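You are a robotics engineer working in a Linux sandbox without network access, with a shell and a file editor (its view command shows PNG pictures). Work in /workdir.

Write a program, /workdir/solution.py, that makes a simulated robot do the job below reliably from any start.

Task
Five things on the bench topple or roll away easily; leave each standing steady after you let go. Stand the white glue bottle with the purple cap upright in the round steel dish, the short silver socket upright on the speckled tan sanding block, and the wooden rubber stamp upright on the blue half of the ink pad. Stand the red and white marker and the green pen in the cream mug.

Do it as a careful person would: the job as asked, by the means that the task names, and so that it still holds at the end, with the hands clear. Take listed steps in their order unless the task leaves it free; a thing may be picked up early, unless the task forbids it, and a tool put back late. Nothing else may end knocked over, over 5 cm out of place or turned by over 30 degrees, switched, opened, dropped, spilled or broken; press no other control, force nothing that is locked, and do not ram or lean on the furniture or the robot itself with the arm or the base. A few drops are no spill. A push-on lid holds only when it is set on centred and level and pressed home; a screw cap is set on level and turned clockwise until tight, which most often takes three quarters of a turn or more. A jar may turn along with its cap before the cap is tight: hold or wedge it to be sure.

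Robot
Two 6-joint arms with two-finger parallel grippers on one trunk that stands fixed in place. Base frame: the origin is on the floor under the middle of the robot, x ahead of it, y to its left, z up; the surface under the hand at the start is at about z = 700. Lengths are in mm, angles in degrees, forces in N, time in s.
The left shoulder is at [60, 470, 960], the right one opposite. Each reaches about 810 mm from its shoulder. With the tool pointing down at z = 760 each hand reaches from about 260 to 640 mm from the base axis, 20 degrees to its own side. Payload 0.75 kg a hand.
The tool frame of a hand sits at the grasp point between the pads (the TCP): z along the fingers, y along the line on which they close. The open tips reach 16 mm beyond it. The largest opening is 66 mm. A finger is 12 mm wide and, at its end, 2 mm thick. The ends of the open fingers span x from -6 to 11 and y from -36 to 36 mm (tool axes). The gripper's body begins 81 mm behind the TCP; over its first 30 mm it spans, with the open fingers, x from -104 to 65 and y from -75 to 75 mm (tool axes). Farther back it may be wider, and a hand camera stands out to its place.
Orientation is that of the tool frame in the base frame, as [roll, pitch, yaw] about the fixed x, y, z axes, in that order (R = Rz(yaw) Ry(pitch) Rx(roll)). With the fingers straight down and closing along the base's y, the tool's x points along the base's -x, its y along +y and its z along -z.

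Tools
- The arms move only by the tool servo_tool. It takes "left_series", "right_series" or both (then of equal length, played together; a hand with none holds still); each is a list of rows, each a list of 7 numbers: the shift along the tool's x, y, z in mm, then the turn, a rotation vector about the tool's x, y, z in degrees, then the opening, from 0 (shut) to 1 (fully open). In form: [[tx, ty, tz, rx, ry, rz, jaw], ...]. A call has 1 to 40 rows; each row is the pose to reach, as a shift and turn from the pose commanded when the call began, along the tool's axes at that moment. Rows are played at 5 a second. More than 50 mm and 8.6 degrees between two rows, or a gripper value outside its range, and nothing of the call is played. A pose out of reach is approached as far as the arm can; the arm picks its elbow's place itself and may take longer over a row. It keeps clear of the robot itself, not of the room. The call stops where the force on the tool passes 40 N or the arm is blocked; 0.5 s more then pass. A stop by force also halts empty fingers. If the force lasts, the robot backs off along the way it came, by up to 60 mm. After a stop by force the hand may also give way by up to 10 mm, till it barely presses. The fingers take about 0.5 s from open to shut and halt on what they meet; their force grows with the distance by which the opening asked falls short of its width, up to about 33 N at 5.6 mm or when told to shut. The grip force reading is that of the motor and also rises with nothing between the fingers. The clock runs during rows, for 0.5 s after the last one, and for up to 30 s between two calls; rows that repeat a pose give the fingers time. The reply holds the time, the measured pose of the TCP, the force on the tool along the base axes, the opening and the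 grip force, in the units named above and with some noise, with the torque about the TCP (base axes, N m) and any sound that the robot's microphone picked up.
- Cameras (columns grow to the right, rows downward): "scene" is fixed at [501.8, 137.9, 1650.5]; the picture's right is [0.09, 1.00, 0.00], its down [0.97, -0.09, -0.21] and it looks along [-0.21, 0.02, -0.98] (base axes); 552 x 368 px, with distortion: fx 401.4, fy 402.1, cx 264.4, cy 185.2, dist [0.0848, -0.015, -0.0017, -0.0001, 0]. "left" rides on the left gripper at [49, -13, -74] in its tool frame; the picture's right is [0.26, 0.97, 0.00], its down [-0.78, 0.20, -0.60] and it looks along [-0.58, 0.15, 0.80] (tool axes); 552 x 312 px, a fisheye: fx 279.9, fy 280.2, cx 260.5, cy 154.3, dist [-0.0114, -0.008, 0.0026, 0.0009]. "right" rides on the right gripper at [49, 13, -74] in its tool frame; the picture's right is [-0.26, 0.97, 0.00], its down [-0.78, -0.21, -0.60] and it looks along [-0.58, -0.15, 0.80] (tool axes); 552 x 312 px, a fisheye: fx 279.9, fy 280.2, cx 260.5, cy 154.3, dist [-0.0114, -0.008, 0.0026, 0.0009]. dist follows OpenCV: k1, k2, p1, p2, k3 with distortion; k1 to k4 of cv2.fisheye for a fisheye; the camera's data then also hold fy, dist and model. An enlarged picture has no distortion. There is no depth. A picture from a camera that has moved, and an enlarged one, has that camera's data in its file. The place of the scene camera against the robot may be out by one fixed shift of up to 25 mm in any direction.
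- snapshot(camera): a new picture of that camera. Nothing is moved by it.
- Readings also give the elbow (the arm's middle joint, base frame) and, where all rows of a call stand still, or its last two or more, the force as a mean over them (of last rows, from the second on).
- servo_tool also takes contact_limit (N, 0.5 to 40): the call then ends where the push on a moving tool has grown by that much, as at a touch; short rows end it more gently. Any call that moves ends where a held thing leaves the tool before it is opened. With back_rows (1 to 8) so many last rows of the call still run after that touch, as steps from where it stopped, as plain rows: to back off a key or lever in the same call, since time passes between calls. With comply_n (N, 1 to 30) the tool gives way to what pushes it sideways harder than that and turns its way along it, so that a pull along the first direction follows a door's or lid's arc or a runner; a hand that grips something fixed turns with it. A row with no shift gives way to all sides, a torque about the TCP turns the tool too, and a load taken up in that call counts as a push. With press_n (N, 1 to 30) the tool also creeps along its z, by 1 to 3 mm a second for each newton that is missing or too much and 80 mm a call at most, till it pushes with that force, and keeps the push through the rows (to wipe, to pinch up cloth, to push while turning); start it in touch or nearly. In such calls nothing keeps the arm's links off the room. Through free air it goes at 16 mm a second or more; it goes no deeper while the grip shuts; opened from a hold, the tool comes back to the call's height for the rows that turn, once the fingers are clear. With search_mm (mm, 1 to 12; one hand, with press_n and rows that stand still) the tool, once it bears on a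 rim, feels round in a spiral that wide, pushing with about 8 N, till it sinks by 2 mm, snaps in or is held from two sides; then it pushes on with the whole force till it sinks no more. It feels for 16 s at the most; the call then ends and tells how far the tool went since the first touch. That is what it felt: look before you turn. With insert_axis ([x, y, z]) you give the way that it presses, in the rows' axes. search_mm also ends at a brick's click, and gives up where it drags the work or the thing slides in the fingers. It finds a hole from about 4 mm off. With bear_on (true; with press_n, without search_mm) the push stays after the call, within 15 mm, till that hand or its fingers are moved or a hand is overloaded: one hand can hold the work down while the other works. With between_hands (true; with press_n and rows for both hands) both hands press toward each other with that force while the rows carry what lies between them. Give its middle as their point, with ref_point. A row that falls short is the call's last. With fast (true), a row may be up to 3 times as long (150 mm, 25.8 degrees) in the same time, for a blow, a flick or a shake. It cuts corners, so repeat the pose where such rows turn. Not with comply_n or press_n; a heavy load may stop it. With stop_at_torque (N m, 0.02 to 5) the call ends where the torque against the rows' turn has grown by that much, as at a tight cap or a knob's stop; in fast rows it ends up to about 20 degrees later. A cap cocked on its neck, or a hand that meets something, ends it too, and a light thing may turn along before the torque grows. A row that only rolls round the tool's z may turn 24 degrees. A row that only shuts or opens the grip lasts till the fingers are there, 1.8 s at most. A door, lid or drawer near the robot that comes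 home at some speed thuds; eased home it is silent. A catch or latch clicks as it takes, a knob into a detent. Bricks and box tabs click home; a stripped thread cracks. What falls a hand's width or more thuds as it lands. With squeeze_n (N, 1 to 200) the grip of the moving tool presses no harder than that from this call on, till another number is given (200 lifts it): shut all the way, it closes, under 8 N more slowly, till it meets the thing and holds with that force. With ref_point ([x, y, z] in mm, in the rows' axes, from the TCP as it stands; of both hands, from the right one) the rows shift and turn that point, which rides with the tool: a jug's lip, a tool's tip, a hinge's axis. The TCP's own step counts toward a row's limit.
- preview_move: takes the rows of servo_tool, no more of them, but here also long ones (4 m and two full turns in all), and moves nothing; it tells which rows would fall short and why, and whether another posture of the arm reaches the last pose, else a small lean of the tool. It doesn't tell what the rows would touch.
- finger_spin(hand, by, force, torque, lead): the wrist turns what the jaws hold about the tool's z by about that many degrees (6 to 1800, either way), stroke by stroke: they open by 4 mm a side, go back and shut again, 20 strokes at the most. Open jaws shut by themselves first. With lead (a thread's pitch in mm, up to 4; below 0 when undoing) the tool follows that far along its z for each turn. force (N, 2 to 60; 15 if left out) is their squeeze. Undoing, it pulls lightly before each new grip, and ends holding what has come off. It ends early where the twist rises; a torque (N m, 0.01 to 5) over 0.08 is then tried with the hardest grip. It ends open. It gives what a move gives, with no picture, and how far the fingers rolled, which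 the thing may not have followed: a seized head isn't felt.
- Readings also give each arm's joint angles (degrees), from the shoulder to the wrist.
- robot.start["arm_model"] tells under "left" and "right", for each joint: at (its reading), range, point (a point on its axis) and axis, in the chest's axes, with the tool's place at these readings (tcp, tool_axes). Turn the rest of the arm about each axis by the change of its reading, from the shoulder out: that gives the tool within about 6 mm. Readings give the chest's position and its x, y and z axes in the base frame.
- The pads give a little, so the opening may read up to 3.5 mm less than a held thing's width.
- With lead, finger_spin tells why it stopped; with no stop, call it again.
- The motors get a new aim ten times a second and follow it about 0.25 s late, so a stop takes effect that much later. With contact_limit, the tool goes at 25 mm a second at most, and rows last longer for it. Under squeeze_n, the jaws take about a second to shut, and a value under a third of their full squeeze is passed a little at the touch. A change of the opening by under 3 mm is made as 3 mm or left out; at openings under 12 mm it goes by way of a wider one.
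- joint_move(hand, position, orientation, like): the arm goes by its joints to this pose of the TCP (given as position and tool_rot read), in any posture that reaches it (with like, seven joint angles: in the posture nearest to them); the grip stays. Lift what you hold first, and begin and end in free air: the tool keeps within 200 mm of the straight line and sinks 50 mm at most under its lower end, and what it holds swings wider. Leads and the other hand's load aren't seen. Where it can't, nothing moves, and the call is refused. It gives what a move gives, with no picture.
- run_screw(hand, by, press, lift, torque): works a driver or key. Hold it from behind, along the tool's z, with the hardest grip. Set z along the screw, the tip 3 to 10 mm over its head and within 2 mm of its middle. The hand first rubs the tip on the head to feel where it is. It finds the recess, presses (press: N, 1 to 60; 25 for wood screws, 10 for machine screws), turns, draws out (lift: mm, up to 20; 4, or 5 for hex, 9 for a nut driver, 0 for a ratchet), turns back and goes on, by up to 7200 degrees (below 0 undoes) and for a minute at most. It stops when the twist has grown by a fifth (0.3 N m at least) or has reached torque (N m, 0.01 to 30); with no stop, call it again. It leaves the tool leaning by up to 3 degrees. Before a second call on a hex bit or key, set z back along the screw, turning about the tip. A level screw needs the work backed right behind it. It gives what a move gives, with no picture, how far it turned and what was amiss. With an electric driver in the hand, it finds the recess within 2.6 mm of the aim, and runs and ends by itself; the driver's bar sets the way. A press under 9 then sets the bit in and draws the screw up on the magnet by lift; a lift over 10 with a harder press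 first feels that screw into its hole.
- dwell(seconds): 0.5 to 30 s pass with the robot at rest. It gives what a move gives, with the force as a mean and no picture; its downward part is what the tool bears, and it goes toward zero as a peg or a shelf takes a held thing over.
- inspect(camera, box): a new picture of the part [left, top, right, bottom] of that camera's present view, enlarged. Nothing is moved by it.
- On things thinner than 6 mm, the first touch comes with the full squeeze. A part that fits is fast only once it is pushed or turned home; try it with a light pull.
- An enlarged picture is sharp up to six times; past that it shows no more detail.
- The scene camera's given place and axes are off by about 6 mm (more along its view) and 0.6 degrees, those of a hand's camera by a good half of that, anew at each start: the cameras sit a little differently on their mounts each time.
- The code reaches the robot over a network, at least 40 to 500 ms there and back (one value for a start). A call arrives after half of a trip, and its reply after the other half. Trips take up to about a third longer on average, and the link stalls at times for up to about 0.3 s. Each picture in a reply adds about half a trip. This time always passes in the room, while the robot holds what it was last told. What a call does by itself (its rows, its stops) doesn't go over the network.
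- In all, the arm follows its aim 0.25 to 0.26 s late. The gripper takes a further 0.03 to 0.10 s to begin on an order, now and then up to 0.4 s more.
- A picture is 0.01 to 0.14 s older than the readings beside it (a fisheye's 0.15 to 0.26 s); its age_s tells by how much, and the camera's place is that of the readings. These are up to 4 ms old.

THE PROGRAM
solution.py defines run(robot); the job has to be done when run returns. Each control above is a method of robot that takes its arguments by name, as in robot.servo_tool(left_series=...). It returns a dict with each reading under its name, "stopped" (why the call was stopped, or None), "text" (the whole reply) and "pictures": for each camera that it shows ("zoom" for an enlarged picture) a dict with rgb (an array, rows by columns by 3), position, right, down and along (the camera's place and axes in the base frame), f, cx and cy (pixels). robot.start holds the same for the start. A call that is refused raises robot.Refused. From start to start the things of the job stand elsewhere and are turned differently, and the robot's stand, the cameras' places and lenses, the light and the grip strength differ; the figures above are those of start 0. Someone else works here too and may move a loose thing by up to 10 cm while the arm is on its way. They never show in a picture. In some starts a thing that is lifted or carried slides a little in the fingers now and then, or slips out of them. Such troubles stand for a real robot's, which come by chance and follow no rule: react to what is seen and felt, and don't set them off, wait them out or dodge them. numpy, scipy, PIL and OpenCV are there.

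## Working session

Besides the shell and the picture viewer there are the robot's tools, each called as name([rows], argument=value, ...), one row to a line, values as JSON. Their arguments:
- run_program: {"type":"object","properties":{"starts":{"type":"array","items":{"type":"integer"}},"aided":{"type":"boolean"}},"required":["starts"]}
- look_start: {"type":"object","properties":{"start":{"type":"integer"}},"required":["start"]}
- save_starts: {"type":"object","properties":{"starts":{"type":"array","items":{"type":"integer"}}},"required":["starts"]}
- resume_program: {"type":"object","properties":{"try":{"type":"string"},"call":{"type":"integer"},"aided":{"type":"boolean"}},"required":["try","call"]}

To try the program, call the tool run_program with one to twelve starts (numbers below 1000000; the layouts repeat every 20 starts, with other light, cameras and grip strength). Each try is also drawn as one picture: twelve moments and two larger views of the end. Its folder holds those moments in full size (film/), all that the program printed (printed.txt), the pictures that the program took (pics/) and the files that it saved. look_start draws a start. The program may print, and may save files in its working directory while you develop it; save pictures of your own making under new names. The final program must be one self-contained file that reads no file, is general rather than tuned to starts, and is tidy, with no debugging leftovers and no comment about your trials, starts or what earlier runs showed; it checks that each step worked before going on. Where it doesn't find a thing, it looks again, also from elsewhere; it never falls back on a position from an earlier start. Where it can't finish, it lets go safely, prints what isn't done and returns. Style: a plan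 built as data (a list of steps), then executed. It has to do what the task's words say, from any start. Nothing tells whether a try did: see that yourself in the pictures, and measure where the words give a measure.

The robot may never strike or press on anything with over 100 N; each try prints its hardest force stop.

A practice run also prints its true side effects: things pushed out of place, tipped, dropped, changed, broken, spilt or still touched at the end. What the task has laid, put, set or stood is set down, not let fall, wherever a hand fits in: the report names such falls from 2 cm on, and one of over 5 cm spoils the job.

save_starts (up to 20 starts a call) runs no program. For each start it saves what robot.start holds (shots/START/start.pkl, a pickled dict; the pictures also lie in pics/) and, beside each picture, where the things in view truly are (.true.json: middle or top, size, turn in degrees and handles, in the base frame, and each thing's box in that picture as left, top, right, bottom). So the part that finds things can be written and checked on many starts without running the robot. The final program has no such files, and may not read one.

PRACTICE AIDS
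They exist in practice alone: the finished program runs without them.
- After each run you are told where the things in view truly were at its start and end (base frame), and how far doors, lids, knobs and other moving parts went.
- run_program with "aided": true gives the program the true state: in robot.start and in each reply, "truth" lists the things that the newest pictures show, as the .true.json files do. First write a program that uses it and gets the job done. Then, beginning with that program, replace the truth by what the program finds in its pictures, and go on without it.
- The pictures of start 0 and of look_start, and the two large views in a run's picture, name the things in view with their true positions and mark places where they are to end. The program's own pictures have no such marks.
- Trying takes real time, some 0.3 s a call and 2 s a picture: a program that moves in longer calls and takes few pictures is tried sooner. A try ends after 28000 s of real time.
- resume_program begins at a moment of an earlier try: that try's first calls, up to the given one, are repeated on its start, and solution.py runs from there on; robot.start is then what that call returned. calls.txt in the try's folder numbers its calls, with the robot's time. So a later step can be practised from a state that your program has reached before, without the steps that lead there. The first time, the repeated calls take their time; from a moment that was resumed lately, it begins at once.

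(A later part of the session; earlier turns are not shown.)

```bash
cd /workdir && cat src/a_base.py src/b_things.py src/h_job.py
```

```text
"""Stand the glue bottle, the socket and the stamp on their places, and two pens in the mug.

The scene camera finds the things and maps the grain of the bench top. A hand's camera matches
that grain, which tells where the hand truly is among the things. Lengths are in mm, angles in
degrees; a pose is a 4 x 4 matrix in the frame of that map, where the bench top is at z = BENCH.
"""
from dataclasses import dataclass

import cv2
import numpy as np
from scipy.optimize import least_squares
from scipy.spatial import cKDTree
from scipy.spatial.transform import Rotation

PLAN = [
    ("bottle", "dish"),
    ("socket", "block"),
    ("stamp", "pad"),
    ("marker", "mug"),
    ("pen", "mug"),
]
TRIES_PER_STEP = 9
BENCH = 700.0


class Setback(Exception):
    """A move or a check came out otherwise than planned."""


# ---------------------------------------------------------------------------------- geometry

UP = np.array([0.0, 0.0, 1.0])


def turn(x=0.0, y=0.0, z=0.0):
    """The pose that only turns, by a rotation vector."""
    T = np.eye(4)
    T[:3, :3] = cv2.Rodrigues(np.radians([x, y, z], dtype=float))[0]
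    return T


def shift(x=0.0, y=0.0, z=0.0):
    """The pose that only shifts."""
    T = np.eye(4)
    T[:3, 3] = x, y, z
    return T


def carried(T, points):
    """Points given in the frame (or frames) T, in the frame that T is given in."""
    return points @ np.swapaxes(T[..., :3, :3], -1, -2) + T[..., None, :3, 3]


def twist(A, B):
    """The shift and the rotation vector, along the common axes, that lead from pose A to B."""
    spin = Rotation.from_matrix(B[:3, :3] @ A[:3, :3].T).as_rotvec(degrees=True)
    return np.r_[B[:3, 3] - A[:3, 3], spin]


def nudged(T, step):
    """Pose T after a twist."""
    return shift(*(T[:3, 3] + step[:3])) @ turn(*step[3:]) @ shift(*-T[:3, 3]) @ T


def line(A, B, spacing=5.0, angle=2.0):
    """Poses on the straight way from A to B."""
    step = twist(A, B)
    count = int(max(np.linalg.norm(step[:3]) / spacing, np.linalg.norm(step[3:]) / angle)) + 2
    return np.array([nudged(A, step * part) for part in np.linspace(0, 1, count)])


def spaced(low, high, spacing):
    return np.linspace(low, high, int(np.ceil(abs(high - low) / spacing)) + 1)


def grid(xs, ys, zs):
    return np.stack(np.meshgrid(xs, ys, zs, indexing="ij"), -1).reshape(-1, 3).astype(float)


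def circle(radius, z, count):
    angle = np.linspace(0, 2 * np.pi, count, endpoint=False)
    return np.c_[radius * np.cos(angle), radius * np.sin(angle), np.full(count, float(z))]


def lathed(*profile):
    """Points all over the round body with these (radius, z) corners."""
    rings = [np.linspace(a, b, int(np.hypot(*np.subtract(a, b)) / 8) + 2) for a, b in zip(profile, profile[1:])]
    return np.vstack([circle(radius, z, max(12, int(radius))) for radius, z in np.unique(np.vstack(rings), axis=0)])


def brick(xs, ys, zs, spacing=8.0):
    """Points all over the box with these (low, high) sides."""
    points = grid(*(spaced(*side, spacing) for side in (xs, ys, zs)))
    return points[((points == points.min(0)) | (points == points.max(0))).any(1)]


def blur(image, sigma):
    return cv2.GaussianBlur(image, (0, 0), sigma)


def ramp(value, low, high):
    return np.clip((value - low) / (high - low), 0, 1)


# ------------------------------------------------------------------------------------ things

@dataclass
class Kind:
    """A thing in its own frame: it stands on the origin, with z up."""

    parts: list             # (colour, points) of its convex parts; the first colour is sought
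    rings: tuple = ()       # (radius, z) of round edges, by which bare steel is found
    period: float = 360.0   # the turn about z after which it looks the same; 0 if it is round
    lying: tuple = ()       # the poses in which it may lie on a level through the origin
    stands: bool = True     # whether it stands by itself
    grips: tuple = ()       # heights at which the fingers may take it
    width: float = 0.0      # its width there
    lowest_tip: float = 0.0  # when it stands, the fingertips stay this far above its foot
    load: float = 0.0       # its mass in kg
    seat: float = 0.0       # the height of the surface that it offers to other things

    def __post_init__(self):
        self.cloud = np.vstack([points for _, points in self.parts])
        self.rests = [np.eye(4)] * self.stands + list(self.lying)


def laid(axis_height, length, lean=0.0):
    """The pose of a thing that lies on its side, with the middle of its axis over the origin."""
    return shift(z=axis_height) @ turn(x=90 - lean) @ shift(z=-length / 2)


OVAL = np.array([1.0, 0.636, 1.0])
KINDS = {
    "pad": Kind([("blue", brick((-49.5, 49.5), (-30.5, 30.5), (13.5, 14))),
                 ("other", brick((-54, 54), (-35, 35), (0, 6)))], period=180, seat=14),
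    "block": Kind([("wood", brick((-55, 55), (-31, 31), (0, 29.5)))], period=180, seat=30),
    "mug": Kind([("cream", lathed((37, 0), (39.5, 4), (39.5, 95))),
                 ("cream", brick((39, 70), (-6, 6), (74, 82))),
                 ("cream", brick((68, 75), (-6, 6), (40, 74))),
                 ("cream", brick((39, 66), (-6, 6), (22, 32)))], seat=10),
    "dish": Kind([("other", lathed((63, 0), (75, 42)))], rings=((74.6, 42), (63, 14)), period=0, seat=14),
    "bottle": Kind([("purple", lathed((14.5, 130), (14.5, 146), (6.5, 151))),
                    ("purple", lathed((6.5, 151), (3, 175))),
                    ("white", np.vstack([lathed((33, 85), (33, 102), (26, 116)) * OVAL, circle(14, 129, 14)])),
                    ("any", lathed((31, 0), (33, 5), (33, 85)) * OVAL)],
                   period=180, lying=(laid(21, 175),), grips=(139,), width=29, lowest_tip=130, load=0.25),
    "stamp": Kind([("wood", lathed((7.5, 37), (14, 52), (15.5, 60), (13.5, 69), (8, 75), (1, 77))),
                   ("wood", lathed((8.7, 15), (7.5, 37))),
                   ("wood", brick((-31, 31), (-15, 15), (10, 15))),
                   ("any", brick((-31, 31), (-15, 15), (0, 10)))],
                  period=180, lying=(laid(15, 77),), grips=(60,), width=31, lowest_tip=40, load=0.05),
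    "marker": Kind([("red", lathed((9, 91), (9, 134), (7, 139))),
                    ("red", lathed((7.5, 0), (8.5, 8))),
                    ("white", lathed((8.5, 8), (8.5, 89)))],
                   lying=(laid(9, 139),), stands=False, grips=(112, 27), width=18, load=0.02),
    "pen": Kind([("green", lathed((5, 50), (5, 133))),
                 ("dark", lathed((4.5, 16), (5, 50))),
                 ("other", lathed((0.5, 0), (4, 16))),
                 ("other", lathed((2, 133), (2, 142)))],
                lying=(laid(5, 142),), stands=False, grips=(116, 28), width=10, load=0.01),
    "socket": Kind([("other", lathed((13, 0), (13, 28)))], rings=((9.3, 14),), period=0,
                   grips=(17,), width=24, lowest_tip=7, load=0.07),
}


# --------------------------------------------------------------------------------------- job

def travel(bench, arm, end):
    for leg in route(arm, bench.obstacles(arm), end):
        arm.follow(leg, 28.0 if arm.held else 40.0)


def look_at(bench, arm, point):
    """A view of the bench about a point, from high over it and past the fingers; None if none can be had."""
    poses = np.array([shift(*point, BENCH) @ turn(z=yaw) @ turn(y=-tilt) @ DOWN @ shift(56, -15 * arm.sign, -275)
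                      for yaw in range(0, 360, 30) for tilt in (-15, 0, 15, 30)])
    costs = posture_cost(arm, poses) + 5 * (1 + poses[:, 2, 2])
    for pose in poses[np.argsort(costs)[:min(np.isfinite(costs).sum(), 5)]]:
        try:
            travel(bench, arm, pose)
        except Setback:
            continue
        view = arm.look(bench.map)
        if view:
            return view
    return None


def seek(bench, name, where):
    """Look from the hands for a thing or its place, if the scene camera doesn't show them."""
    def missing():
        return [each for each in (where, name) if each not in bench.poses]

    first = bench.poses.get(where, shift(400, 0))[:2, 3]
    known = cKDTree([first] + [pose[:2, 3] for pose in bench.poses.values()])
    points = BenchMap.LOW + np.argwhere(bench.top[140:500:150, 150::200]) * (150, 200) + (140, 150)
    points = sorted([first, *points[known.query(points)[0] < 220]], key=lambda point: np.linalg.norm(point - first))
    for arm in sorted(bench.arms, key=lambda arm: -arm.sign * first[1]):
        for point in points:
            view = missing() and arm.sign * point[1] >= 0 and look_at(bench, arm, point)
            for each in missing() if view else ():
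                bench.locate(view, each)
        withdraw(bench, arm)
    if missing():
        raise Setback(f"can't find the {' or the '.join(missing())}")


def pick(bench, name, move):
    """Come up to a thing, looking on the way, and take it."""
    arm, kind = move.arm, KINDS[name]
    first = bench.poses[name]
    grasp = first @ np.linalg.inv(move.hold)

    def target(back):
        now = bench.poses[name]
        change = shift(*(now - first)[:3, 3]) if first[2, 2] > 0.9 else now @ np.linalg.inv(first)
        return change @ grasp @ shift(z=-back)

    def check():
        if not bench.glance(arm, name):
            raise Setback(f"the {name} isn't where it was")

    if arm.last_seen is None and not look_at(bench, arm, (min(first[0, 3], 420), first[1, 3])):
        raise Setback("the hand's camera can't make out the bench")
    arm.set_fingers(move.opening, 30.0)
    travel(bench, arm, target(APPROACH))
    check()
    arm.settle(target(50.0), 4.0)
    check()
    if not bench.review(arm.pose[:3, 3], but=name):
        raise Setback("something else isn't where it was")
    arm.settle(target(22.0), 3.0)
    check()
    if kind.stands:
        arm.settle(target(0.0), 2.2)
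        check()
    else:
        arm.settle(shift(z=7) @ target(0.0), 2.5)
        check()
        arm.touch_down(target(0.0), 5.0)
    arm.set_fingers(max(kind.width - 9, 0), 5.0)
    arm.set_fingers(0.0, 30.0)
    if not -6 < arm.gap - kind.width < 5:
        raise Setback(f"the fingers closed to {arm.gap:.0f} mm, not on the {name}")
    hold = np.linalg.inv(arm.pose) @ bench.poses.pop(name)
    grip = min(carried(hold, np.outer(kind.grips, UP)), key=np.linalg.norm)
    arm.held, arm.hold, arm.may_swing = name, shift(y=-grip[1]) @ hold, first[2, 2] < 0.9


def lift(bench, arm):
    """Raise the held thing a little; tell whether it still sits in the fingers as it did."""
    before = arm.hold
    arm.glide(shift(z=14) @ arm.pose, free=False)
    arm.look(bench.map)
    bench.review(arm.pose[:3, 3], but=arm.held)
    return np.linalg.norm(middle_of(arm.held, arm.hold) - middle_of(arm.held, before)) < 7


def let_go(bench, arm, goal):
    """Open the fingers from a thing that has come down at about its goal, and draw back."""
    name = arm.held
    bench.poses[name], arm.held = shift(*(arm.pose @ arm.hold - goal)[:2, 3]) @ goal, None
    arm.opening = KINDS[name].width + 3
    arm.set_fingers(release_gap(name), 4.0)
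    arm.glide(arm.pose @ shift(z=-APPROACH), free=False)


def put(bench, arm, where, goal):
    """Carry the held thing to a goal and let go of it there; False if that has to be planned anew."""
    start, hold = bench.poses[where] if where else np.eye(4), arm.hold

    def target(lift):
        change = (bench.poses[where] - start)[:3, 3] if where else np.zeros(3)
        return shift(*change + lift * UP) @ goal @ np.linalg.inv(arm.hold)

    def as_planned():
        in_place = bench.glance(arm, where) if where else arm.look(bench.map) or True
        return in_place and np.linalg.norm(twist(hold, arm.hold)[3:]) < 10

    hover = hover_height(where)
    travel(bench, arm, target(hover))
    if not (as_planned() and bench.review(arm.pose[:3, 3], but=where)):
        return False
    for lift in sorted({hover - 10, 26.0}, reverse=True):
        arm.settle(target(lift), 3.0)
        if not as_planned():
            arm.glide(shift(z=hover - lift) @ arm.pose)
            return False
    height = arm.touch_down(target(0.0), 5.0 if where == "mug" else 9.0)
    if (where != "mug") if height is None else height > 23:
        arm.glide(target(hover))
        return False
    let_go(bench, arm, goal)
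    return True


def deliver(bench, arm, where, origin):
    """Bring the held thing to its place, following that if it has been moved."""
    for _ in range(4):
        if where not in bench.poses:
            travel(bench, arm, shift(z=40) @ origin)
            bench.locate(bench.scene_view(), where)
        if where not in bench.poses:
            break
        goal = best_goal(bench, arm, arm.held, where, arm.hold[None], np.zeros(1))[2]
        if goal is None:
            break
        if put(bench, arm, where, goal):
            return
    raise Setback(f"the {where} isn't where it was")


def put_aside(bench, arm, near):
    """Set the held thing down on a free spot of the bench."""
    for goals in free_spots(bench, arm.held, near):
        goal = best_goal(bench, arm, arm.held, None, arm.hold[None], np.zeros(1), goals)[2]
        try:
            if goal is not None and put(bench, arm, None, goal):
                return
        except Setback as setback:
            print(f"setting it aside: {setback}")
        if not arm.held:
            return


def withdraw(bench, arm):
    """Bring an arm back to its rest, out of the scene camera's view."""
    for _ in range(4):
        try:
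            if arm.opening < arm.gap + 1 and not arm.held:
                arm.set_fingers(min(arm.gap + 20, FULL_GAP), 6.0)
            if clearance(arm, bench.obstacles(arm), arm.joints, arm.opening) < 10:
                arm.glide(arm.pose @ shift(z=-60), free=False)
            travel(bench, arm, arm.true_pose(inverse(arm.shoulder, arm.rest), arm.error))
            arm.go_to_rest()
            return
        except (Setback, arm.robot.Refused) as setback:
            print(f"withdrawing the {arm.side} arm: {setback}")


def attempt(bench, name, where, fussy):
    """One go at a step. Whatever happens, it ends with empty hands at rest."""
    if name not in bench.poses or where not in bench.poses:
        seek(bench, name, where)
        if bench.is_done(name, where):
            return
    move, where = plan_move(bench, name, where)
    arm, origin = move.arm, bench.poses[name]
    try:
        pick(bench, name, move)
        if not lift(bench, arm) and fussy and origin[2, 2] > 0.9:
            arm.touch_down(origin @ np.linalg.inv(arm.hold), 9.0)
            let_go(bench, arm, origin)
            raise Setback(f"the {name} slid in the fingers, and was set down again")
        if where:
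            deliver(bench, arm, where, origin @ np.linalg.inv(arm.hold))
        else:
            put(bench, arm, None, move.goal)
    finally:
        if arm.held:
            put_aside(bench, arm, middle_of(name, origin)[:2])
        bench.poses.setdefault(name, origin)
        withdraw(bench, arm)
    if where == "mug":
        del bench.poses[name]   # it falls against the rim, and counts only once it is seen there


def run(robot):
    arms = [Arm(robot, side) for side in ("left", "right")]
    for arm in sorted(arms, key=lambda arm: -abs(arm.reading[1, 3])):
        arm.go_to_rest()
    bench = Bench(robot, arms)
    tries = dict.fromkeys(PLAN, 0)
    while True:
        bench.survey()
        open_steps = [step for step in PLAN if not bench.is_done(*step)]
        step = next((step for step in open_steps if tries[step] < TRIES_PER_STEP), None)
        if step is None:
            break
        tries[step] += 1 if all(name in bench.poses for name in step) else 3
        try:
            attempt(bench, *step, fussy=tries[step] < 4)
        except (Setback, robot.Refused) as setback:
            print(f"{step[0]} to {step[1]}: {setback}")
    for name, where in open_steps:
        print(f"not done: the {name} isn't standing on or in the {where}")
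    if not open_steps:
        print("done: all five things stand in their places")
```

```bash
cd /workdir && cat src/c1_view.py src/c2_find.py src/d_kin.py
```

```text
# ---------------------------------------------------------------------------------- pictures

# colour: hue, its tolerance, and the saturations between which it fades in, against the bench
COLOURS = {
    "purple": (57, 24, 0.15, 0.40),
    "red": (-3, 24, 0.20, 0.55),
    "green": (-133, 32, 0.12, 0.35),
    "blue": (122, 20, 0.25, 0.55),
    "wood": (-54, 24, 0.14, 0.30),
    "cream": (-64, 32, 0.04, 0.11),
}
BENCH_TINT = np.array([-0.06, 0.0])


def camera_pose(picture):
    left, _, right = np.linalg.svd(np.array([picture["right"], picture["down"], picture["along"]], float).T)
    T = shift(*picture["position"])
    T[:3, :3] = left @ right
    return T


def tint_of(rgb):
    """Log red and log blue over green."""
    level = np.log(rgb.astype(np.float32) + 10)
    return level[..., ::2] - level[..., 1:2]


def bench_tone(pixels):
    """The tint and the grey level of the bench top, which many of these pixels show."""
    tint, grey = tint_of(pixels), pixels.mean(1)
    plain = (grey > 60) & (grey < 225) & (np.abs(tint - BENCH_TINT).max(1) < 0.13)
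    if plain.sum() < 200:
        return BENCH_TINT, 130.0
    return np.median(tint[plain], axis=0), np.median(grey[plain])


class View:
    """A picture without distortion, its camera's pose, and the pixels that the robot leaves open."""

    def __init__(self, rgb, pose, f, centre):
        self.rgb, self.pose, self.f, self.centre = rgb, pose, f, np.array(centre, float)
        self.open = (blur(rgb.max(2), 1.5) > 0).astype(np.uint8)
        self.shades = {}

    def project(self, points):
        local = (points - self.pose[:3, 3]) @ self.pose[:3, :3]
        return local[..., :2] / np.maximum(local[..., 2:], 3.0) * self.f + self.centre

    def depth(self, points):
        return (points - self.pose[:3, 3]) @ self.pose[:3, 2]

    def rays(self, pixels):
        """The directions in which pixels look, each one unit deep."""
        flat = (pixels - self.centre) / self.f
        return flat @ self.pose[:3, :2].T + self.pose[:3, 2]

    def on_level(self, pixels, z):
        rays = self.rays(pixels)
        return self.pose[:3, 3] + rays * (z - self.pose[2, 3]) / np.minimum(rays[..., 2:], -0.02)

    def paint(self, mask, points, value, margin=0.0):
        """Fill the outline of a convex body, grown by a margin, in a mask of this picture."""
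        depth = self.depth(points)
        if depth.max() > 3.0:
            hull = cv2.convexHull(np.clip(self.project(points[depth > 3.0]), -4000, 4000).round().astype(np.int32))
            cv2.fillConvexPoly(mask, hull, value)
            if margin:
                cv2.polylines(mask, [hull], True, value, int(2 * margin * self.f / max(depth.mean(), 40)) + 1)

    def from_above(self, image, low, size, z):
        """An image of this view redrawn on a level, one pixel a millimetre, rows along x."""
        points = grid(low[0] + np.arange(size[0]), low[1] + np.arange(size[1]), [z]).reshape(*size, 3)
        pixels = self.project(points).astype(np.float32)
        return cv2.remap(image, pixels, None, cv2.INTER_LINEAR)

    def shade(self, colour):
        """How well each pixel matches a colour, from 0 to 1."""
        if not self.shades:
            soft = blur(self.rgb.astype(np.float32), 0.8)
            bench_tint, bench_grey = bench_tone(self.rgb[self.open > 0][::7])
            red, blue = np.moveaxis(tint_of(soft) - bench_tint, 2, 0)
            glare = ramp(soft.max(2), 205, 255)
            hue, saturation = np.degrees(np.arctan2(blue, red)), np.hypot(red, blue) * (1 + glare)
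            for name, (middle, tolerance, faint, full) in COLOURS.items():
                off = np.abs((hue - middle + 180) % 360 - 180)
                self.shades[name] = ramp(-off, -tolerance - 10, -tolerance + 6) * ramp(saturation, faint, full)
            self.shades["blue"] *= ramp(soft[..., 2] / bench_grey, 0.6, 0.9)
            self.shades["cream"] *= ramp(-saturation, -0.50, -0.36) * ramp(soft[..., 0] / bench_grey, 0.3, 0.5)
            reach = 5 + 10 * self.f / (self.pose[2, 3] - BENCH)
            for name in ("cream", "wood"):
                nearby = cv2.dilate(blur(self.shades[name], 2.0), np.ones((int(reach), int(reach))))
                self.shades[name] = np.maximum(self.shades[name], np.minimum(glare, nearby))
            self.shades["dark"] = ramp(-soft[..., 1] / bench_grey, -0.95, -0.55)
            self.shades["white"] = (ramp(soft.min(2), 1.1 * bench_grey, min(1.5 * bench_grey, 240))
                                    * ramp(-saturation, -0.25, -0.12))
        return self.shades[colour].astype(np.float32, copy=False)


def view_of(picture, pose):
    return View(picture["rgb"], pose, picture["f"], (picture["cx"], picture["cy"]))


def stitched(pictures, pose):
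    """One view out of enlarged pictures that one camera took from one place."""
    f = np.median([picture["f"] for picture in pictures])
    corners = np.vstack([(np.array([(0, 0), p["rgb"].shape[1::-1]]) - (p["cx"], p["cy"])) * f / p["f"]
                         for p in pictures])
    centre, size = -corners.min(0), np.ptp(corners, axis=0).astype(int)
    total = np.zeros((size[1], size[0], 4), np.float32)
    for p in pictures:
        scale = f / p["f"]
        warp = np.c_[scale * np.eye(2), centre - scale * np.array([p["cx"], p["cy"]])]
        weight = np.outer(*(np.minimum(np.hanning(n + 2)[1:-1], 0.2) for n in p["rgb"].shape[:2]))[..., None]
        tile = np.dstack([p["rgb"] * weight, weight]).astype(np.float32)
        total += cv2.warpAffine(tile, warp, tuple(size))
    rgb = total[..., :3] / np.maximum(total[..., 3:], 1e-12)
    return View(rgb.round().clip(0, 255).astype(np.uint8), pose, f, centre)


class BenchMap:
    """The grain of the bench top, by which a hand's camera tells where it is."""

    LOW, SIZE = np.array([120, -750]), np.array([800, 1500])

    def __init__(self):
        self.total = np.zeros(self.SIZE, np.float32)
        self.weight = np.zeros(self.SIZE, np.float32)

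    @staticmethod
    def grain(view, bare, low, size):
        """The fine mottle of the bare bench from above, at an even contrast, and where it is seen."""
        sigma = 0.4 * view.f / (view.pose[2, 3] - BENCH + 40)
        level = np.log(view.from_above(blur(view.rgb.astype(np.float32), sigma), low, size, BENCH) + 6)
        grey = level.mean(2)
        soft = blur(grey, 1.2)
        slope = np.hypot(cv2.Sobel(soft, -1, 1, 0), cv2.Sobel(soft, -1, 0, 1)) / 8
        seen = ((view.from_above(bare, low, size, BENCH) > 0) & (slope < 0.022) & (soft > np.log(50))
                & (soft < np.log(240)) & (np.abs(blur(level - grey[..., None], 1.5)).max(2) < 0.16))
        seen = cv2.erode(seen.astype(np.float32), np.ones((5, 5)))

        def mean(image, sigma):
            return blur(image * seen, sigma) / (blur(seen, sigma) + 1e-4)

        mottle = mean(grey, 1.0) - mean(grey, 4.0)
        mottle -= mean(mottle, 4.0)
        return np.clip(mottle / (np.sqrt(mean(mottle ** 2, 8.0)) + 0.0005), -2.5, 2.5) * seen, seen

    def add(self, view, bare):
        """Take in a view of the scene camera; give the mask of the bare bench in it."""
        mottle, seen = self.grain(view, bare, self.LOW, self.SIZE)
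        self.total += mottle
        self.weight += seen
        return seen.astype(np.uint8)

    def matches(self, view, bare, reach, size):
        """Patches of the bench: where the view puts them, where the map has them, and how alike they are."""
        pixels = np.argwhere(bare[::12, ::12])[:, ::-1] * 12.0
        pixels = pixels[view.rays(pixels)[:, 2] < -0.28 * np.linalg.norm(view.rays(pixels), axis=1)]
        if len(pixels) < 30:
            return np.zeros((0, 5))
        ground = view.on_level(pixels, BENCH)[:, :2]
        low, high = (np.clip(np.percentile(ground, share, axis=0) + pad, self.LOW, self.LOW + self.SIZE).astype(int)
                     for share, pad in ((2, -10), (98, 10)))
        if (high - low).min() <= size:
            return np.zeros((0, 5))
        mottle, seen = self.grain(view, bare, low, high - low)
        stride = int(max(size / 3, np.sqrt(seen.sum() / 90)))
        found = []
        for i in range(0, len(seen) - size, stride):
            for j in range(0, seen.shape[1] - size, stride):
                patch = np.s_[i:i + size, j:j + size]
                corner = low + (i, j) - self.LOW
                first, last = np.maximum(corner - reach, 0), corner + size + reach
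                window = np.s_[first[0]:last[0], first[1]:last[1]]
                weight = self.weight[window]
                if seen[patch].mean() < 0.45 or weight.max() == 0:
                    continue
                shared = cv2.matchTemplate(np.minimum(weight, 1), seen[patch], cv2.TM_CCORR).clip(0.3 * size ** 2)
                alike = cv2.matchTemplate(self.total[window] / np.maximum(weight, 1), mottle[patch], cv2.TM_CCORR)
                place, height = peak(alike / np.sqrt(shared))
                if place is not None:
                    middle = np.argwhere(seen[patch]).mean(0)
                    quality = height / np.sqrt(shared[tuple(place.round().astype(int))])
                    found.append([*(low + (i, j) + middle), *(self.LOW + first + place + middle), quality])
        found = np.reshape(found, (-1, 5))
        return found[found[:, 4] > 0.22]

    def register(self, view, bare, reach):
        """Move a view to where its grain matches the map; give that twist's covariance, or None."""
        guess, step = view.pose, np.zeros(6)
        for reach, size, tolerance in ((reach, 52, 5.0), (10, 40, 2.0), (5, 32, 1.0)):
            found = self.matches(view, bare, reach, size)
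            if len(found) < 6:
                break
            pixels = view.project(np.c_[found[:, :2], np.full(len(found), BENCH)])
            _, agree = cv2.estimateAffine2D(found[:, :2].copy(), found[:, 2:4].copy(),
                                            ransacReprojThreshold=1.5 * tolerance + 0.04 * reach)
            agree = agree[:, 0] > 0

            def misses(step):
                view.pose = nudged(guess, step)
                return view.on_level(pixels, BENCH)[:, :2] - found[:, 2:4]

            def residuals(step):
                weighted = misses(step)[agree] * found[agree, 4:] / (0.25 * tolerance)
                return np.r_[weighted.ravel(), step[:3] / 20, step[3:] / 4]

            for _ in range(3):
                fit = least_squares(residuals, step, loss="soft_l1")
                step = fit.x
                agree = np.linalg.norm(misses(step), axis=1) < 1.3 * tolerance
            if agree.sum() < 6:
                break
        else:
            if agree.mean() > 0.4:
                return 4 * np.linalg.inv(fit.jac.T @ fit.jac + 1e-4 * np.eye(6))
        view.pose = guess
        return None


def peak(surface):
    """The place of a surface's highest point, between its samples, and its height; None at an edge."""
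    i, j = np.unravel_index(surface.argmax(), surface.shape)
    if not (0 < i < len(surface) - 1 and 0 < j < surface.shape[1] - 1):
        return None, surface[i, j]
    before, after = surface[[i - 1, i], [j, j - 1]], surface[[i + 1, i], [j, j + 1]]
    return (i, j) + 0.5 * (after - before) / (2 * surface[i, j] - before - after + 1e-9), surface[i, j]


def probes(view, kind, pose):
    """For each colour of a thing at this pose, points that the view shows on it and just beside it."""
    clouds = [carried(pose, points) for _, points in kind.parts]
    pixels = [view.project(cloud) for cloud in clouds]
    depth = max(view.depth(np.vstack(clouds)).mean(), 40.0)
    low, high = np.vstack(pixels).min(0), np.vstack(pixels).max(0)
    scale = min(1.2 * depth / view.f, 200 / (high - low).max())
    low = low - 7 / scale
    labels = np.full(((high - low) * scale + 8).astype(int)[::-1], -1.0, np.float32)
    for i in np.argsort([-np.linalg.norm(cloud.mean(0) - view.pose[:3, 3]) for cloud in clouds]):
        hull = cv2.convexHull(((pixels[i] - low) * scale * 16).astype(np.int32))
        cv2.fillConvexPoly(labels, hull, int(i), shift=4)
    colours = np.array([colour for colour, _ in kind.parts] + ["other"])[labels.astype(int)]
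    found = []
    for colour in dict.fromkeys(colour for colour, _ in kind.parts if colour not in ("any", "other")):
        on = (colours == colour).astype(np.uint8)
        beside = (cv2.dilate(on, np.ones((9, 9))) > on) & (colours != "any")
        deep = max(np.mean([view.depth(c).mean() for c, part in zip(clouds, kind.parts) if part[0] == colour]), 20)
        sets = []
        for mask in (on > cv2.erode(on, np.ones((13, 13))), beside):
            spots = np.argwhere(mask)[:, ::-1]
            spots = spots[np.unique(np.arange(350) * 0.618034 % 1 * len(spots) // 1).astype(int)] if len(spots) else spots
            sets.append(view.pose[:3, 3] + deep * view.rays(spots / scale + low))
        found.append((colour, *sets))
    return found


def colour_scores(view, usable, kind, pose, shifts):
    """How well a thing's colours fit at each of these level shifts, and how much of it would show."""
    scores, shown = [], []
    for colour, *sets in probes(view, kind, pose):
        means = []
        for points in sets:
            if len(points) == 0:
                means.append(np.zeros((2, len(shifts))))
                continue
            pixels = view.project(points + shifts[:, None]).astype(np.float32)
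            counts = cv2.remap(usable, pixels, None, cv2.INTER_NEAREST)
            match = cv2.remap(view.shade(colour), pixels, None, cv2.INTER_LINEAR)
            share = counts.mean(1)
            means.append(((match * counts).mean(1) / np.maximum(share, 0.5), share))
        scores.append(means[0][0] - means[1][0])
        shown.append(means[0][1])
    return np.average(scores, axis=0, weights=[2.5, 1][:len(scores)]), shown[0]


def ring_scores(view, usable, kind, low, size, z):
    """How well a thing's round edges fit at each place of a level, and how much of them would show."""
    scores, shown = [], []
    red, green, blue = np.moveaxis(np.log(view.rgb + np.float32(10)), 2, 0)
    tones = blur(np.dstack([green, 1.5 * (red - blue)]), 0.3 * view.f / (view.pose[2, 3] - z + 40))
    for radius, height in kind.rings:
        pad = int(radius) + 4
        frame = low - pad, np.add(size, 2 * pad), z + height
        level = blur(view.from_above(tones, *frame), 0.6)
        counts = cv2.erode(view.from_above(usable, *frame), np.ones((5, 5))).astype(np.float32)
        slope = (cv2.Sobel(level, -1, 0, 1) + 1j * cv2.Sobel(level, -1, 1, 0)) / 8
        edge = counts * (slope ** 2).sum(2) / ((np.abs(slope) ** 2).sum(2) + 0.015 ** 2)
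        offset = np.add.outer(np.arange(-pad, pad + 1), 1j * np.arange(-pad, pad + 1))
        band = np.exp(-0.5 * (np.abs(offset) - radius) ** 2)
        radial = band * np.exp(2j * np.angle(offset)) / band.sum()
        share = cv2.filter2D(counts, -1, band / band.sum())[pad:-pad, pad:-pad]
        fit = sum(cv2.filter2D(np.float32(part(edge)), -1, part(radial)) for part in (np.real, np.imag))
        scores.append(fit[pad:-pad, pad:-pad] / np.maximum(share, 0.5))
        shown.append(share)
    return np.mean(scores, axis=0), np.mean(shown, axis=0)


@dataclass
class Sighting:
    pose: np.ndarray
    score: float    # 1 for a perfect fit of which at least half is shown
    shown: float    # the share of the thing that is open to the view


NOTHING = Sighting(np.eye(4), 0.0, 1.0)


def best_of(fits):
    return max(fits, key=lambda fit: fit.score, default=NOTHING)


def best_near(view, usable, kind, pose, step, angles=(0,), hinge=None):
    """The best fit among some turns of a pose about a hinge's z, and a square of shifts across that."""
    if hinge is None:
        hinge = shift(*carried(pose, kind.cloud).mean(0) if pose[2, 2] < 0.99 else pose[:3, 3])
    shifts = grid(*[step * np.arange(-4, 5)] * 2, [0]) @ hinge[:3, :3].T
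    fits = []
    for angle in angles:
        turned = hinge @ turn(z=angle) @ np.linalg.inv(hinge) @ pose
        scores, shown = colour_scores(view, usable, kind, turned, shifts)
        k = np.argmax(scores - 1e-4 * np.linalg.norm(shifts, axis=1))
        fits.append(Sighting(shift(*shifts[k]) @ turned, scores[k], shown[k]))
    return best_of(fits)


def refit(view, usable, kind, pose, hinge=None):
    """The best fit of a thing within a centimetre or so of a pose."""
    if kind.rings:
        low = pose[:2, 3].round() - 12
        scores, shown = ring_scores(view, usable, kind, low, (25, 25), pose[2, 3])
        place, score = peak(scores)
        if place is None:
            return Sighting(pose, min(scores[12, 12], 0.1), shown[12, 12])
        return Sighting(shift(*(low + place), pose[2, 3]), score, shown[tuple(place.astype(int))])
    for step, angle in ((2.5, 8.0), (1.2, 4.0), (0.6, 2.0), (0.3, 1.0)):
        best = best_near(view, usable, kind, pose, step, angle * np.array([0, -1, 1, -2, 2]), hinge)
        pose = best.pose
    return best


def summits(surface, spacing, least):
    """The places of a surface's eight highest peaks."""
    tops = np.argwhere((surface == cv2.dilate(surface, np.ones((spacing, spacing)))) & (surface > least))
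    return sorted(tops, key=lambda top: -surface[tuple(top)])[:8]


def search(view, usable, kind):
    """The best few fits of a thing anywhere in a view, resting in any way on the bench."""
    if kind.rings:
        scores, _ = ring_scores(view, usable, kind, BenchMap.LOW, BenchMap.SIZE, BENCH)
        return [Sighting(shift(*BenchMap.LOW + top, BENCH), scores[tuple(top)], 1.0) for top in summits(scores, 25, 0.2)]
    colour, points = kind.parts[0]
    small = cv2.resize(view.shade(colour) * usable, None, fx=0.25, fy=0.25, interpolation=cv2.INTER_AREA)
    sigma = np.sort(np.ptp(points, axis=0))[1] * 0.08 * view.f / (view.pose[2, 3] - BENCH)
    rough = []
    for top in summits(blur(small, sigma) - 0.7 * blur(small, 2 * sigma), 9, 0.08):
        for rest in kind.rests:
            middle = carried(rest, points).mean(0)
            spot = view.on_level(top[::-1] * 4.0 + 1.5, BENCH + middle[2])
            if (spot[:2] > BenchMap.LOW).all() and (spot[:2] < BenchMap.LOW + BenchMap.SIZE).all():
                angles = np.arange(0, kind.period, 20) if rest[2, 2] > 0.99 else np.arange(0, 360, 12)
                fits = [best_near(view, usable, kind, shift(*spot) @ turn(z=angle) @ shift(*-middle) @ rest, 4.0)
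                        for angle in angles]
                rough += [best_of(fits[:len(fits) // 2]), best_of(fits[len(fits) // 2:])]
    return sorted(rough, key=lambda fit: -fit.score)[:7]


# -------------------------------------------------------------------------------- kinematics

UPPER_ARM, FOREARM, HAND_LENGTH, ELBOW_OFFSET = 305.9, 300.0, 199.8, 11.23
JOINT_LOW = np.array([-150.0, -95.0, 46.0, -160.0, 12.0, -163.0])
JOINT_HIGH = np.array([150.0, 64.0, 160.0, 160.0, 118.0, 163.0])


def about(axis, angle):
    """Rotation matrices about the y (1) or the z (2) axis."""
    c, s = np.cos(np.radians(angle)), np.sin(np.radians(angle))
    R = np.zeros(np.shape(angle) + (3, 3))
    i, j = (2, 0) if axis == 1 else (0, 1)
    R[..., axis, axis], R[..., i, i], R[..., j, j], R[..., j, i], R[..., i, j] = 1, c, c, s, -s
    return R


def forward(shoulder, q):
    """The tool's pose, and a point on each joint's axis and its direction, at joint angles q."""
    heading = about(2, q[..., 0])
    fore = heading @ about(1, q[..., 1] + q[..., 2])
    rolled = fore @ about(2, q[..., 3])
    R = rolled @ about(1, q[..., 4]) @ about(2, q[..., 5])
    elbow = shoulder + UPPER_ARM * (heading @ about(1, q[..., 1] + ELBOW_OFFSET))[..., 2]
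    wrist = elbow + FOREARM * fore[..., 2]
    T = np.zeros(q.shape[:-1] + (4, 4))
    T[..., :3, :3], T[..., :3, 3], T[..., 3, 3] = R, wrist + HAND_LENGTH * R[..., 2], 1
    base = np.broadcast_to(shoulder, elbow.shape)
    points = np.stack([base, base, elbow, wrist, wrist, wrist], -2)
    axes = np.stack([heading[..., 2], heading[..., 1], heading[..., 1],
                     fore[..., 2], rolled[..., 1], R[..., 2]], -2)
    return T, points, axes


def inverse(shoulder, T):
    """Joint angles for tool poses, elbow up and wrist bent down; out of reach, the arm is straight."""
    d = T[..., :3, 3] - HAND_LENGTH * T[..., :3, 2] - shoulder
    far = np.minimum(np.linalg.norm(d, axis=-1), UPPER_ARM + FOREARM)
    pitch = np.arctan2(np.hypot(d[..., 0], d[..., 1]), d[..., 2])

    def corner(a, b):
        return np.arccos(np.clip((a * a + far * far - b * b) / (2 * a * far), -1, 1))

    heading = np.degrees(np.arctan2(d[..., 1], d[..., 0]))
    upper = np.degrees(pitch - corner(UPPER_ARM, FOREARM)) - ELBOW_OFFSET
    fore = np.degrees(pitch + corner(FOREARM, UPPER_ARM))
    M = np.swapaxes(about(2, heading) @ about(1, fore), -1, -2) @ T[..., :3, :3]
    wrist = np.degrees([np.arctan2(M[..., 1, 2], M[..., 0, 2]), np.arccos(np.clip(M[..., 2, 2], -1, 1)),
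                        np.arctan2(M[..., 2, 1], -M[..., 2, 0])])
    return np.stack([heading, upper, fore - upper, *wrist], -1)


def joint_room(q):
    """How far the joint nearest to a limit is from it."""
    return np.minimum(q - JOINT_LOW, JOINT_HIGH - q).min(-1)


def gravity(shoulder, q, load):
    """Roughly the torque (N m) that the arm's weight and a load (kg) put on each joint."""
    T, points, axes = forward(shoulder, q)
    tcp = T[..., :3, 3]
    torque = np.zeros(q.shape)
    for place, mass, joints in ((points[..., 2, :], 0.9, 2), (points[..., 3, :], 0.7, 3),
                                (tcp - 120 * T[..., :3, 2], 0.7, 6), (tcp, load, 6)):
        moment = np.cross(place[..., None, :] - points, -UP) * mass * 9.81e-3
        torque[..., :joints] += (moment * axes).sum(-1)[..., :joints]
    return torque
```

```bash
cd /workdir && cat src/e_arm.py
```

```text
# --------------------------------------------------------------------------------------- arm

FULL_GAP = 66.0
DOWN = turn(y=180)
FINGERTIP = np.array([4.0, 0.0, 16.0])
# joint angle minus its command: a sag and a friction, each a constant plus a share of the torque
SAG = np.array([[0, 0.085, -0.355, 0, 0, 0], [0, 0.157, 0.196, 0.3, 0.3, 0]])
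FRICTION = np.array([[0.16, 0.486, 0.2, 0.2, 0.27, 0.19], [0, 0.087, 0.07, 0, 0, 0]])
SOFTNESS = np.array([0.25, 0.36, 0.21])    # of the first three joints, in degrees per N m
STRETCHED = 68.0    # below this elbow angle, shoulder and elbow friction together read as nearly 40 N
TOUCH = 3.8         # a torque (N m) against the shoulder that is more than its friction
LEAST_STEP = np.array([0.04, 0.04, 0.05, 0.15, 0.15, 0.3])
# what sets the true hand off from its reading: the map's shift and turn, joint offsets, joint flex
ERROR_SIZE = np.array([15, 15, 6, 0.6, 0.6, 0.6, 0.8, 0.8, 0.8, 2.5, 2.5, 2.5, 0, 0.12, 0.15, 0.5, 0.5, 0])


def finger(gap, side):
    """The corners of a finger in the tool frame."""
    rows = ((16, (-0.8, 8.9), (0, 2.3)), (-14, (-11.4, 14.75), (2.9, 15.7)), (-55, (-26, 28), (6, 27)))
    return np.array([(x, side * (gap / 2 + y), z) for z, xs, ys in rows for x in xs for y in ys])


def hand_balls(gap):
    """Balls (x, y, z, radius) that fill the hand, the fingers first."""
    fingers = [(x, side * (gap / 2 + y), z, radius) for side in (-1, 1) for x, y, z, radius in (
        (4, 2, 11, 5.5), (3, 4, 2, 8), (2, 8, -11, 12), (1, 12, -27, 16), (-10, 15, -48, 17), (12, 15, -48, 17))]
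    body = [(0, y, -90, 24) for y in (-54, -27, 0, 27, 54)]
    body += [(0, side * (gap / 2 + 10), -68, 23) for side in (-1, 1)]
    body += [(-9, 0, -118, 38), (-50, 0, -127, 20), (-87, -8, -118, 32), (-87, 8, -118, 32), (48, 0, -88, 23),
             (0, 0, -160, 36), (0, 0, -200, 45)]
    return np.array(fingers + body, float)


class Arm:
    """One arm: where its hand truly is, and how to bring it to a pose in spite of its soft joints."""

    def __init__(self, robot, side):
        self.robot, self.side = robot, side
        self.sign = 1 if side == "left" else -1
        self.shoulder = np.array([60.0, 470.0 * self.sign, 960.0])
        self.rest = shift(45, 280 * self.sign, 1080) @ turn(z=-95 * self.sign) @ DOWN
        self.error, self.doubt = np.zeros(18), np.diag(ERROR_SIZE ** 2)
        self.heading, self.trim = np.zeros(6), np.zeros((3, 6))
        self.held, self.hold, self.may_swing, self.opening = None, None, False, FULL_GAP
        self.note(robot.start)
        self.commanded = self.reading
        self.mount = np.linalg.inv(self.reading) @ camera_pose(robot.start["pictures"][side])
        self.lens, self.finger_views, self.last_seen = self.mount, [], None

    def note(self, reply):
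        self.reading = shift(*reply[f"{self.side}_position"])
        self.reading[:3, :3] = Rotation.from_euler("xyz", reply[f"{self.side}_tool_rot"], degrees=True).as_matrix()
        self.gap = reply[f"{self.side}_finger_gap"]
        self.force = reply.get(f"{self.side}_mean force", reply[f"{self.side}_ft_force"])

    @property
    def joints(self):
        return inverse(self.shoulder, self.reading)

    @property
    def pose(self):
        return self.true_pose(self.joints, self.error)

    def torque(self, q):
        return gravity(self.shoulder, q, KINDS[self.held].load if self.held else 0.0)

    @staticmethod
    def base(error):
        """The robot's base frame in the frame of the map."""
        pivot = shift(400, 0, BENCH)
        return nudged(pivot, error[:6]) @ np.linalg.inv(pivot)

    def true_pose(self, q, error):
        return self.base(error) @ forward(self.shoulder, q + error[6:12] + error[12:] * self.torque(q))[0]

    def joints_for(self, T):
        q = inverse(self.shoulder, np.linalg.inv(self.base(self.error)) @ T) - self.error[6:12]
        return q - self.error[12:] * self.torque(q)

    def balls(self, q, gap):
        """Centres and radii of balls that fill the hand and the forearm at these joint angles."""
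        hand = hand_balls(gap)
        points = carried(self.base(self.error), forward(self.shoulder, q)[1])
        share = np.linspace(0, 0.8, 5)[:, None]
        forearm = points[..., 2:3, :] * (1 - share) + points[..., 3:4, :] * share
        centres = np.concatenate([carried(self.true_pose(q, self.error), hand[:, :3]), forearm], -2)
        return centres, np.r_[hand[:, 3], np.full(5, 45.0)]

    def cover(self, view):
        """Close the pixels of the scene camera's view that this arm and its load may hide."""
        centres, radii = self.balls(self.joints, self.gap)
        margin = 30.0 if self.last_seen is None else 8.0
        for pixel, size in zip(view.project(centres), (radii + margin) * view.f / view.depth(centres)):
            cv2.circle(view.open, pixel.round().astype(int), int(size), 0, -1)
        view.paint(view.open, np.vstack([self.shoulder, centres[-5:]]), 0, 55 + margin)
        self.cover_load(view, self.pose)

    def cover_load(self, view, tool):
        if self.held:
            for _, points in KINDS[self.held].parts:
                view.paint(view.open, carried(tool @ self.hold, points), 0, 5.0)

    # ---- seeing

    def look(self, bench_map):
        """The view of the hand's camera, put in its true place by the bench's grain; None if that fails."""
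        picture = self.robot.inspect(camera=self.side, box=[80, 0, 440, 240])["pictures"]["zoom"]
        self.reading = camera_pose(picture) @ np.linalg.inv(self.mount)
        if not self.held and len(self.finger_views) < 3:
            self.finger_views.append((picture, self.gap))
            self.place_lens()
        q, tool = self.joints, self.pose
        if self.last_seen is not None:
            travel = np.abs(q - self.last_seen).sum()
            self.doubt += np.diag(np.r_[[0.4] * 3, [0] * 3, [0.02] * 3, [0.05] * 3, [0] * 6] ** 2 * (0.5 + travel / 8))
        view = view_of(picture, tool @ self.lens)
        for side in (-1, 1):
            view.paint(view.open, carried(tool, finger(self.gap, side)), 0, 2.0)
        if self.held and not KINDS[self.held].rings:
            self.watch_load(view, tool)
        self.cover_load(view, tool)
        guess = view.pose
        for reach in (70,) if self.last_seen is None else (25, 60):
            noise = bench_map.register(view, view.open, reach)
            if noise is not None and self.believe(q, guess, view.pose, noise):
                view.pose = self.pose @ self.lens
                return view
            view.pose = guess
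        return None

    def watch_load(self, view, tool):
        """Follow the held thing if it has slid down or, taken lying, has swung between the fingers."""
        kind, pose = KINDS[self.held], tool @ self.hold
        hinge = tool @ shift(*FINGERTIP - 5 * UP) @ turn(x=90)
        fit = best_near(view, view.open, kind, pose, 1.0, hinge=hinge)
        if self.may_swing:
            other = best_near(view, view.open, kind, pose, 2.0, range(-84, 85, 6), hinge)
        else:
            other = best_of(best_near(view, view.open, kind, shift(z=-drop) @ pose, 0.6, hinge=hinge)
                            for drop in range(4, 24, 3))
        if other.score > max(fit.score + (0.18 if self.may_swing else 0.06), 0.55):
            self.hold = np.linalg.inv(tool) @ other.pose

    def believe(self, q, guess, seen, noise):
        """Take in where the camera was seen to be, unless that is too far from the guess."""
        slope = np.array([twist(guess, self.true_pose(q, self.error + step) @ self.lens)
                          for step in 0.01 * np.eye(18)]).T / 0.01
        surprise = twist(guess, seen)
        spread = slope @ self.doubt @ slope.T + noise + np.diag([0.3] * 3 + [0.05] * 3) ** 2
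        if surprise @ np.linalg.solve(spread, surprise) > 150:
            return False
        gain = self.doubt @ slope.T @ np.linalg.inv(spread)
        self.error = self.error + gain @ surprise
        self.doubt = self.doubt - gain @ slope @ self.doubt
        self.last_seen = q
        return True

    def place_lens(self):
        """Find how the camera sits on its mount from the outlines of the dark fingertips."""
        outlines = []
        for picture, gap in self.finger_views:
            points, outward = [], []
            for side in (-1, 1):
                corners = finger(gap, side)
                for a, b, count in ((7, 3, 8), (2, 0, 5), (0, 4, 8)):
                    points.append(np.linspace(corners[a], corners[b], count + 2)[1:-1])
                    x, y = np.diff(view_of(picture, self.mount).project(corners[[a, b]]), axis=0)[0]
                    outward += [side * np.array([-y, x]) / np.hypot(x, y)] * count
            level = blur(np.log(picture["rgb"].max(2) + np.float32(30)), 0.8)
            outlines.append((view_of(picture, self.mount), level, np.vstack(points), np.array(outward)))
        best = np.zeros(3)
        for step, count, across in ((1.0, 10, 4.0), (0.4, 4, 2.5), (0.15, 4, 1.5)):
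            shifts = best + grid(*[step * np.arange(-count, count + 1)] * 3)
            score = -1e-4 * (shifts ** 2).sum(1)
            for view, level, points, outward in outlines:
                pixels = view.project(points - shifts[:, None])
                outside, inside = (cv2.remap(level, np.float32(pixels + way * across * outward), None,
                                             cv2.INTER_LINEAR) for way in (1, -1))
                score += np.tanh((outside - inside) / 0.5).mean(1)
            best = shifts[score.argmax()]
        self.lens = shift(*best) @ self.mount

    # ---- moving

    def command_for(self, q, heading):
        """The pose to command so that the joints, each going its way or slack, stop at q."""
        torque = self.torque(q)
        lag = (SAG[0] + SAG[1] * torque - heading * (FRICTION[0] + FRICTION[1] * np.abs(torque))
               + self.trim[heading.astype(int), range(6)])
        return forward(self.shoulder, q - lag)[0]

    def felt(self):
        """The torques (N m) from outside on the first three joints, friction included, as the force reads."""
        _, points, axes = forward(self.shoulder, self.joints)
        return np.cross(axes[:3], points[3] - points[:3]) @ self.force / 1000

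    def command_after_stop(self):
        """The pose that the motors pull toward, told by the force that they read."""
        q = self.joints
        give = np.r_[SOFTNESS * self.felt() - (0, 0.25, 0.1), 0, 0, 0]
        return forward(self.shoulder, q - SAG[0] - SAG[1] * gravity(self.shoulder, q, 0.0) - give)[0]

    def play(self, commands, openings):
        """Send tool poses and finger gaps as rows; a stop or a lost load is a setback."""
        for first in range(0, len(commands), 40):
            moves = np.linalg.inv(self.commanded) @ np.array(commands[first:first + 40])
            rows = np.c_[moves[:, :3, 3], Rotation.from_matrix(moves[:, :3, :3]).as_rotvec(degrees=True),
                         np.clip(openings[first:first + 40], 0, FULL_GAP) / FULL_GAP]
            reply = self.robot.servo_tool(**{f"{self.side}_series": rows.tolist()})
            self.note(reply)
            trouble = reply["stopped"] or next((key for key in reply if "out of reach" in key), None)
            self.commanded = self.command_after_stop() if trouble else self.commanded @ moves[-1]
            if self.held and self.gap < 0.5 * KINDS[self.held].width:
                trouble, self.held = f"the {self.held} slipped out of the fingers", None
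            if trouble and (self.held or "left the tool" not in trouble):
                raise Setback(trouble.split(";")[0])

    def stairs(self, start, end):
        """Commands that move shoulder and elbow by turns, the lifting one first, with the other slack."""
        first, second = (1, 2) if self.heading[1] < 0 else (2, 1)
        stops = np.linspace(start, end, int(abs(end[1] - start[1]) / 1.2) + 2)
        for before, after in zip(stops, stops[1:]):
            for q, slack in ((np.where(np.arange(6) == second, before, after), second), (after, first)):
                yield from [self.command_for(q, self.heading * (np.arange(6) != slack))] * 2

    def follow(self, path, pace, free=True):
        """Go along joint angles, by at most pace mm a row. A move through free air teaches the friction."""
        q = self.joints
        path = np.vstack([q, path])
        steps = np.maximum(np.linalg.norm(np.diff(forward(self.shoulder, path)[0][:, :3, 3], axis=0), axis=1),
                           np.abs(np.diff(path, axis=0)).sum(1) * 3.5)
        gone = np.r_[0, np.cumsum(steps)]
        phase = np.linspace(0, 1, int(1.6 * gone[-1] / pace) + 3)[1:]
        marks = gone[-1] * (phase - 0.6 * np.sin(2 * np.pi * phase) / (2 * np.pi))
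        commands = [self.commanded]
        for aim in np.array([np.interp(marks, gone, angles) for angles in path.T]).T:
            moves = np.abs(aim - q) > LEAST_STEP
            self.heading = np.where(moves, np.sign(aim - q), self.heading)
            by_turns = aim[2] < STRETCHED and self.heading[1] * self.heading[2] < 0
            for command in self.stairs(q, aim) if by_turns else [self.command_for(aim, self.heading)]:
                commands += list(line(commands[-1], command, 45.0, 8.0)[1:])
            q = np.where(moves, aim, q)
        commands = commands[1:] + commands[-1:] * 2
        self.play(commands, [self.opening] * len(commands))
        if free:
            miss = np.clip(self.joints - path[-1], -0.6, 0.6)
            self.trim += 0.35 * miss
            self.trim[self.heading.astype(int), range(6)] += 0.45 * miss
            self.trim = self.trim.clip(-1.2, 1.2)

    def glide(self, T, pace=12.0, free=True):
        """Go straight to a pose."""
        path = self.joints_for(line(self.pose, T))
        if joint_room(path).min() < -5:
            raise Setback("a pose is out of the arm's reach")
        self.follow(path[1:], pace, free)

    def settle(self, T, tolerance):
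        """Go straight to a pose, and make good what the joints' friction leaves over."""
        for _ in range(4):
            self.glide(T)
            miss = np.linalg.norm(twist(self.pose, T)[:3])
            if miss > 12:
                raise Setback("something is in the hand's way")
            if miss < tolerance:
                return

    def touch_down(self, T, depth):
        """Lower the hand by the shoulder, in small steps, till it stalls on a surface, and ease off.
        Give its height over a pose, or None if it met nothing down to some depth under that."""
        start, q = self.pose, self.joints
        _, points, axes = forward(self.shoulder, q)
        way = np.cross(axes[1], points[3] - points[1])
        weight = (self.torque(q) - gravity(self.shoulder, q, 0.0))[1]
        heights, met = [start[2, 3] - T[2, 3]] * 2, False
        for drop in np.arange(3, heights[0] + depth + 20, 3):
            aim = self.joints_for(shift(*-drop * way / way[2]) @ start)
            aim[2] = q[2]
            self.heading = np.sign(aim - q) * (np.abs(aim - q) > LEAST_STEP)
            self.play([self.command_for(aim, self.heading)] * 3, [self.opening] * 3)
            heights.append(self.pose[2, 3] - T[2, 3])
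            met = heights[-3] - heights[-1] < 3.5 and weight - self.felt()[1] > TOUCH
            if met or heights[-1] < -depth:
                break
        self.heading = np.zeros(6)
        self.play([self.command_for(self.joints, self.heading)] * 2, [self.opening] * 2)
        return heights[-1] if met else None

    def set_fingers(self, opening, pace):
        """Bring the fingers to a gap, by pace mm a row; at 0 they squeeze what they meet."""
        openings = list(spaced(self.gap, opening, pace)[1:]) + [opening] * 3
        self.opening = opening
        self.play([self.commanded] * len(openings), openings)

    def go_to_rest(self):
        """Go to the resting pose by the robot's own joint move, which also renews the commanded pose."""
        angles = Rotation.from_matrix(self.rest[:3, :3]).as_euler("xyz", degrees=True)
        self.note(self.robot.joint_move(hand=self.side, position=self.rest[:3, 3].tolist(),
                                        orientation=angles.tolist()))
        self.commanded, self.heading, self.trim = self.rest, np.zeros(6), self.trim.clip(-0.2, 0.2)
```

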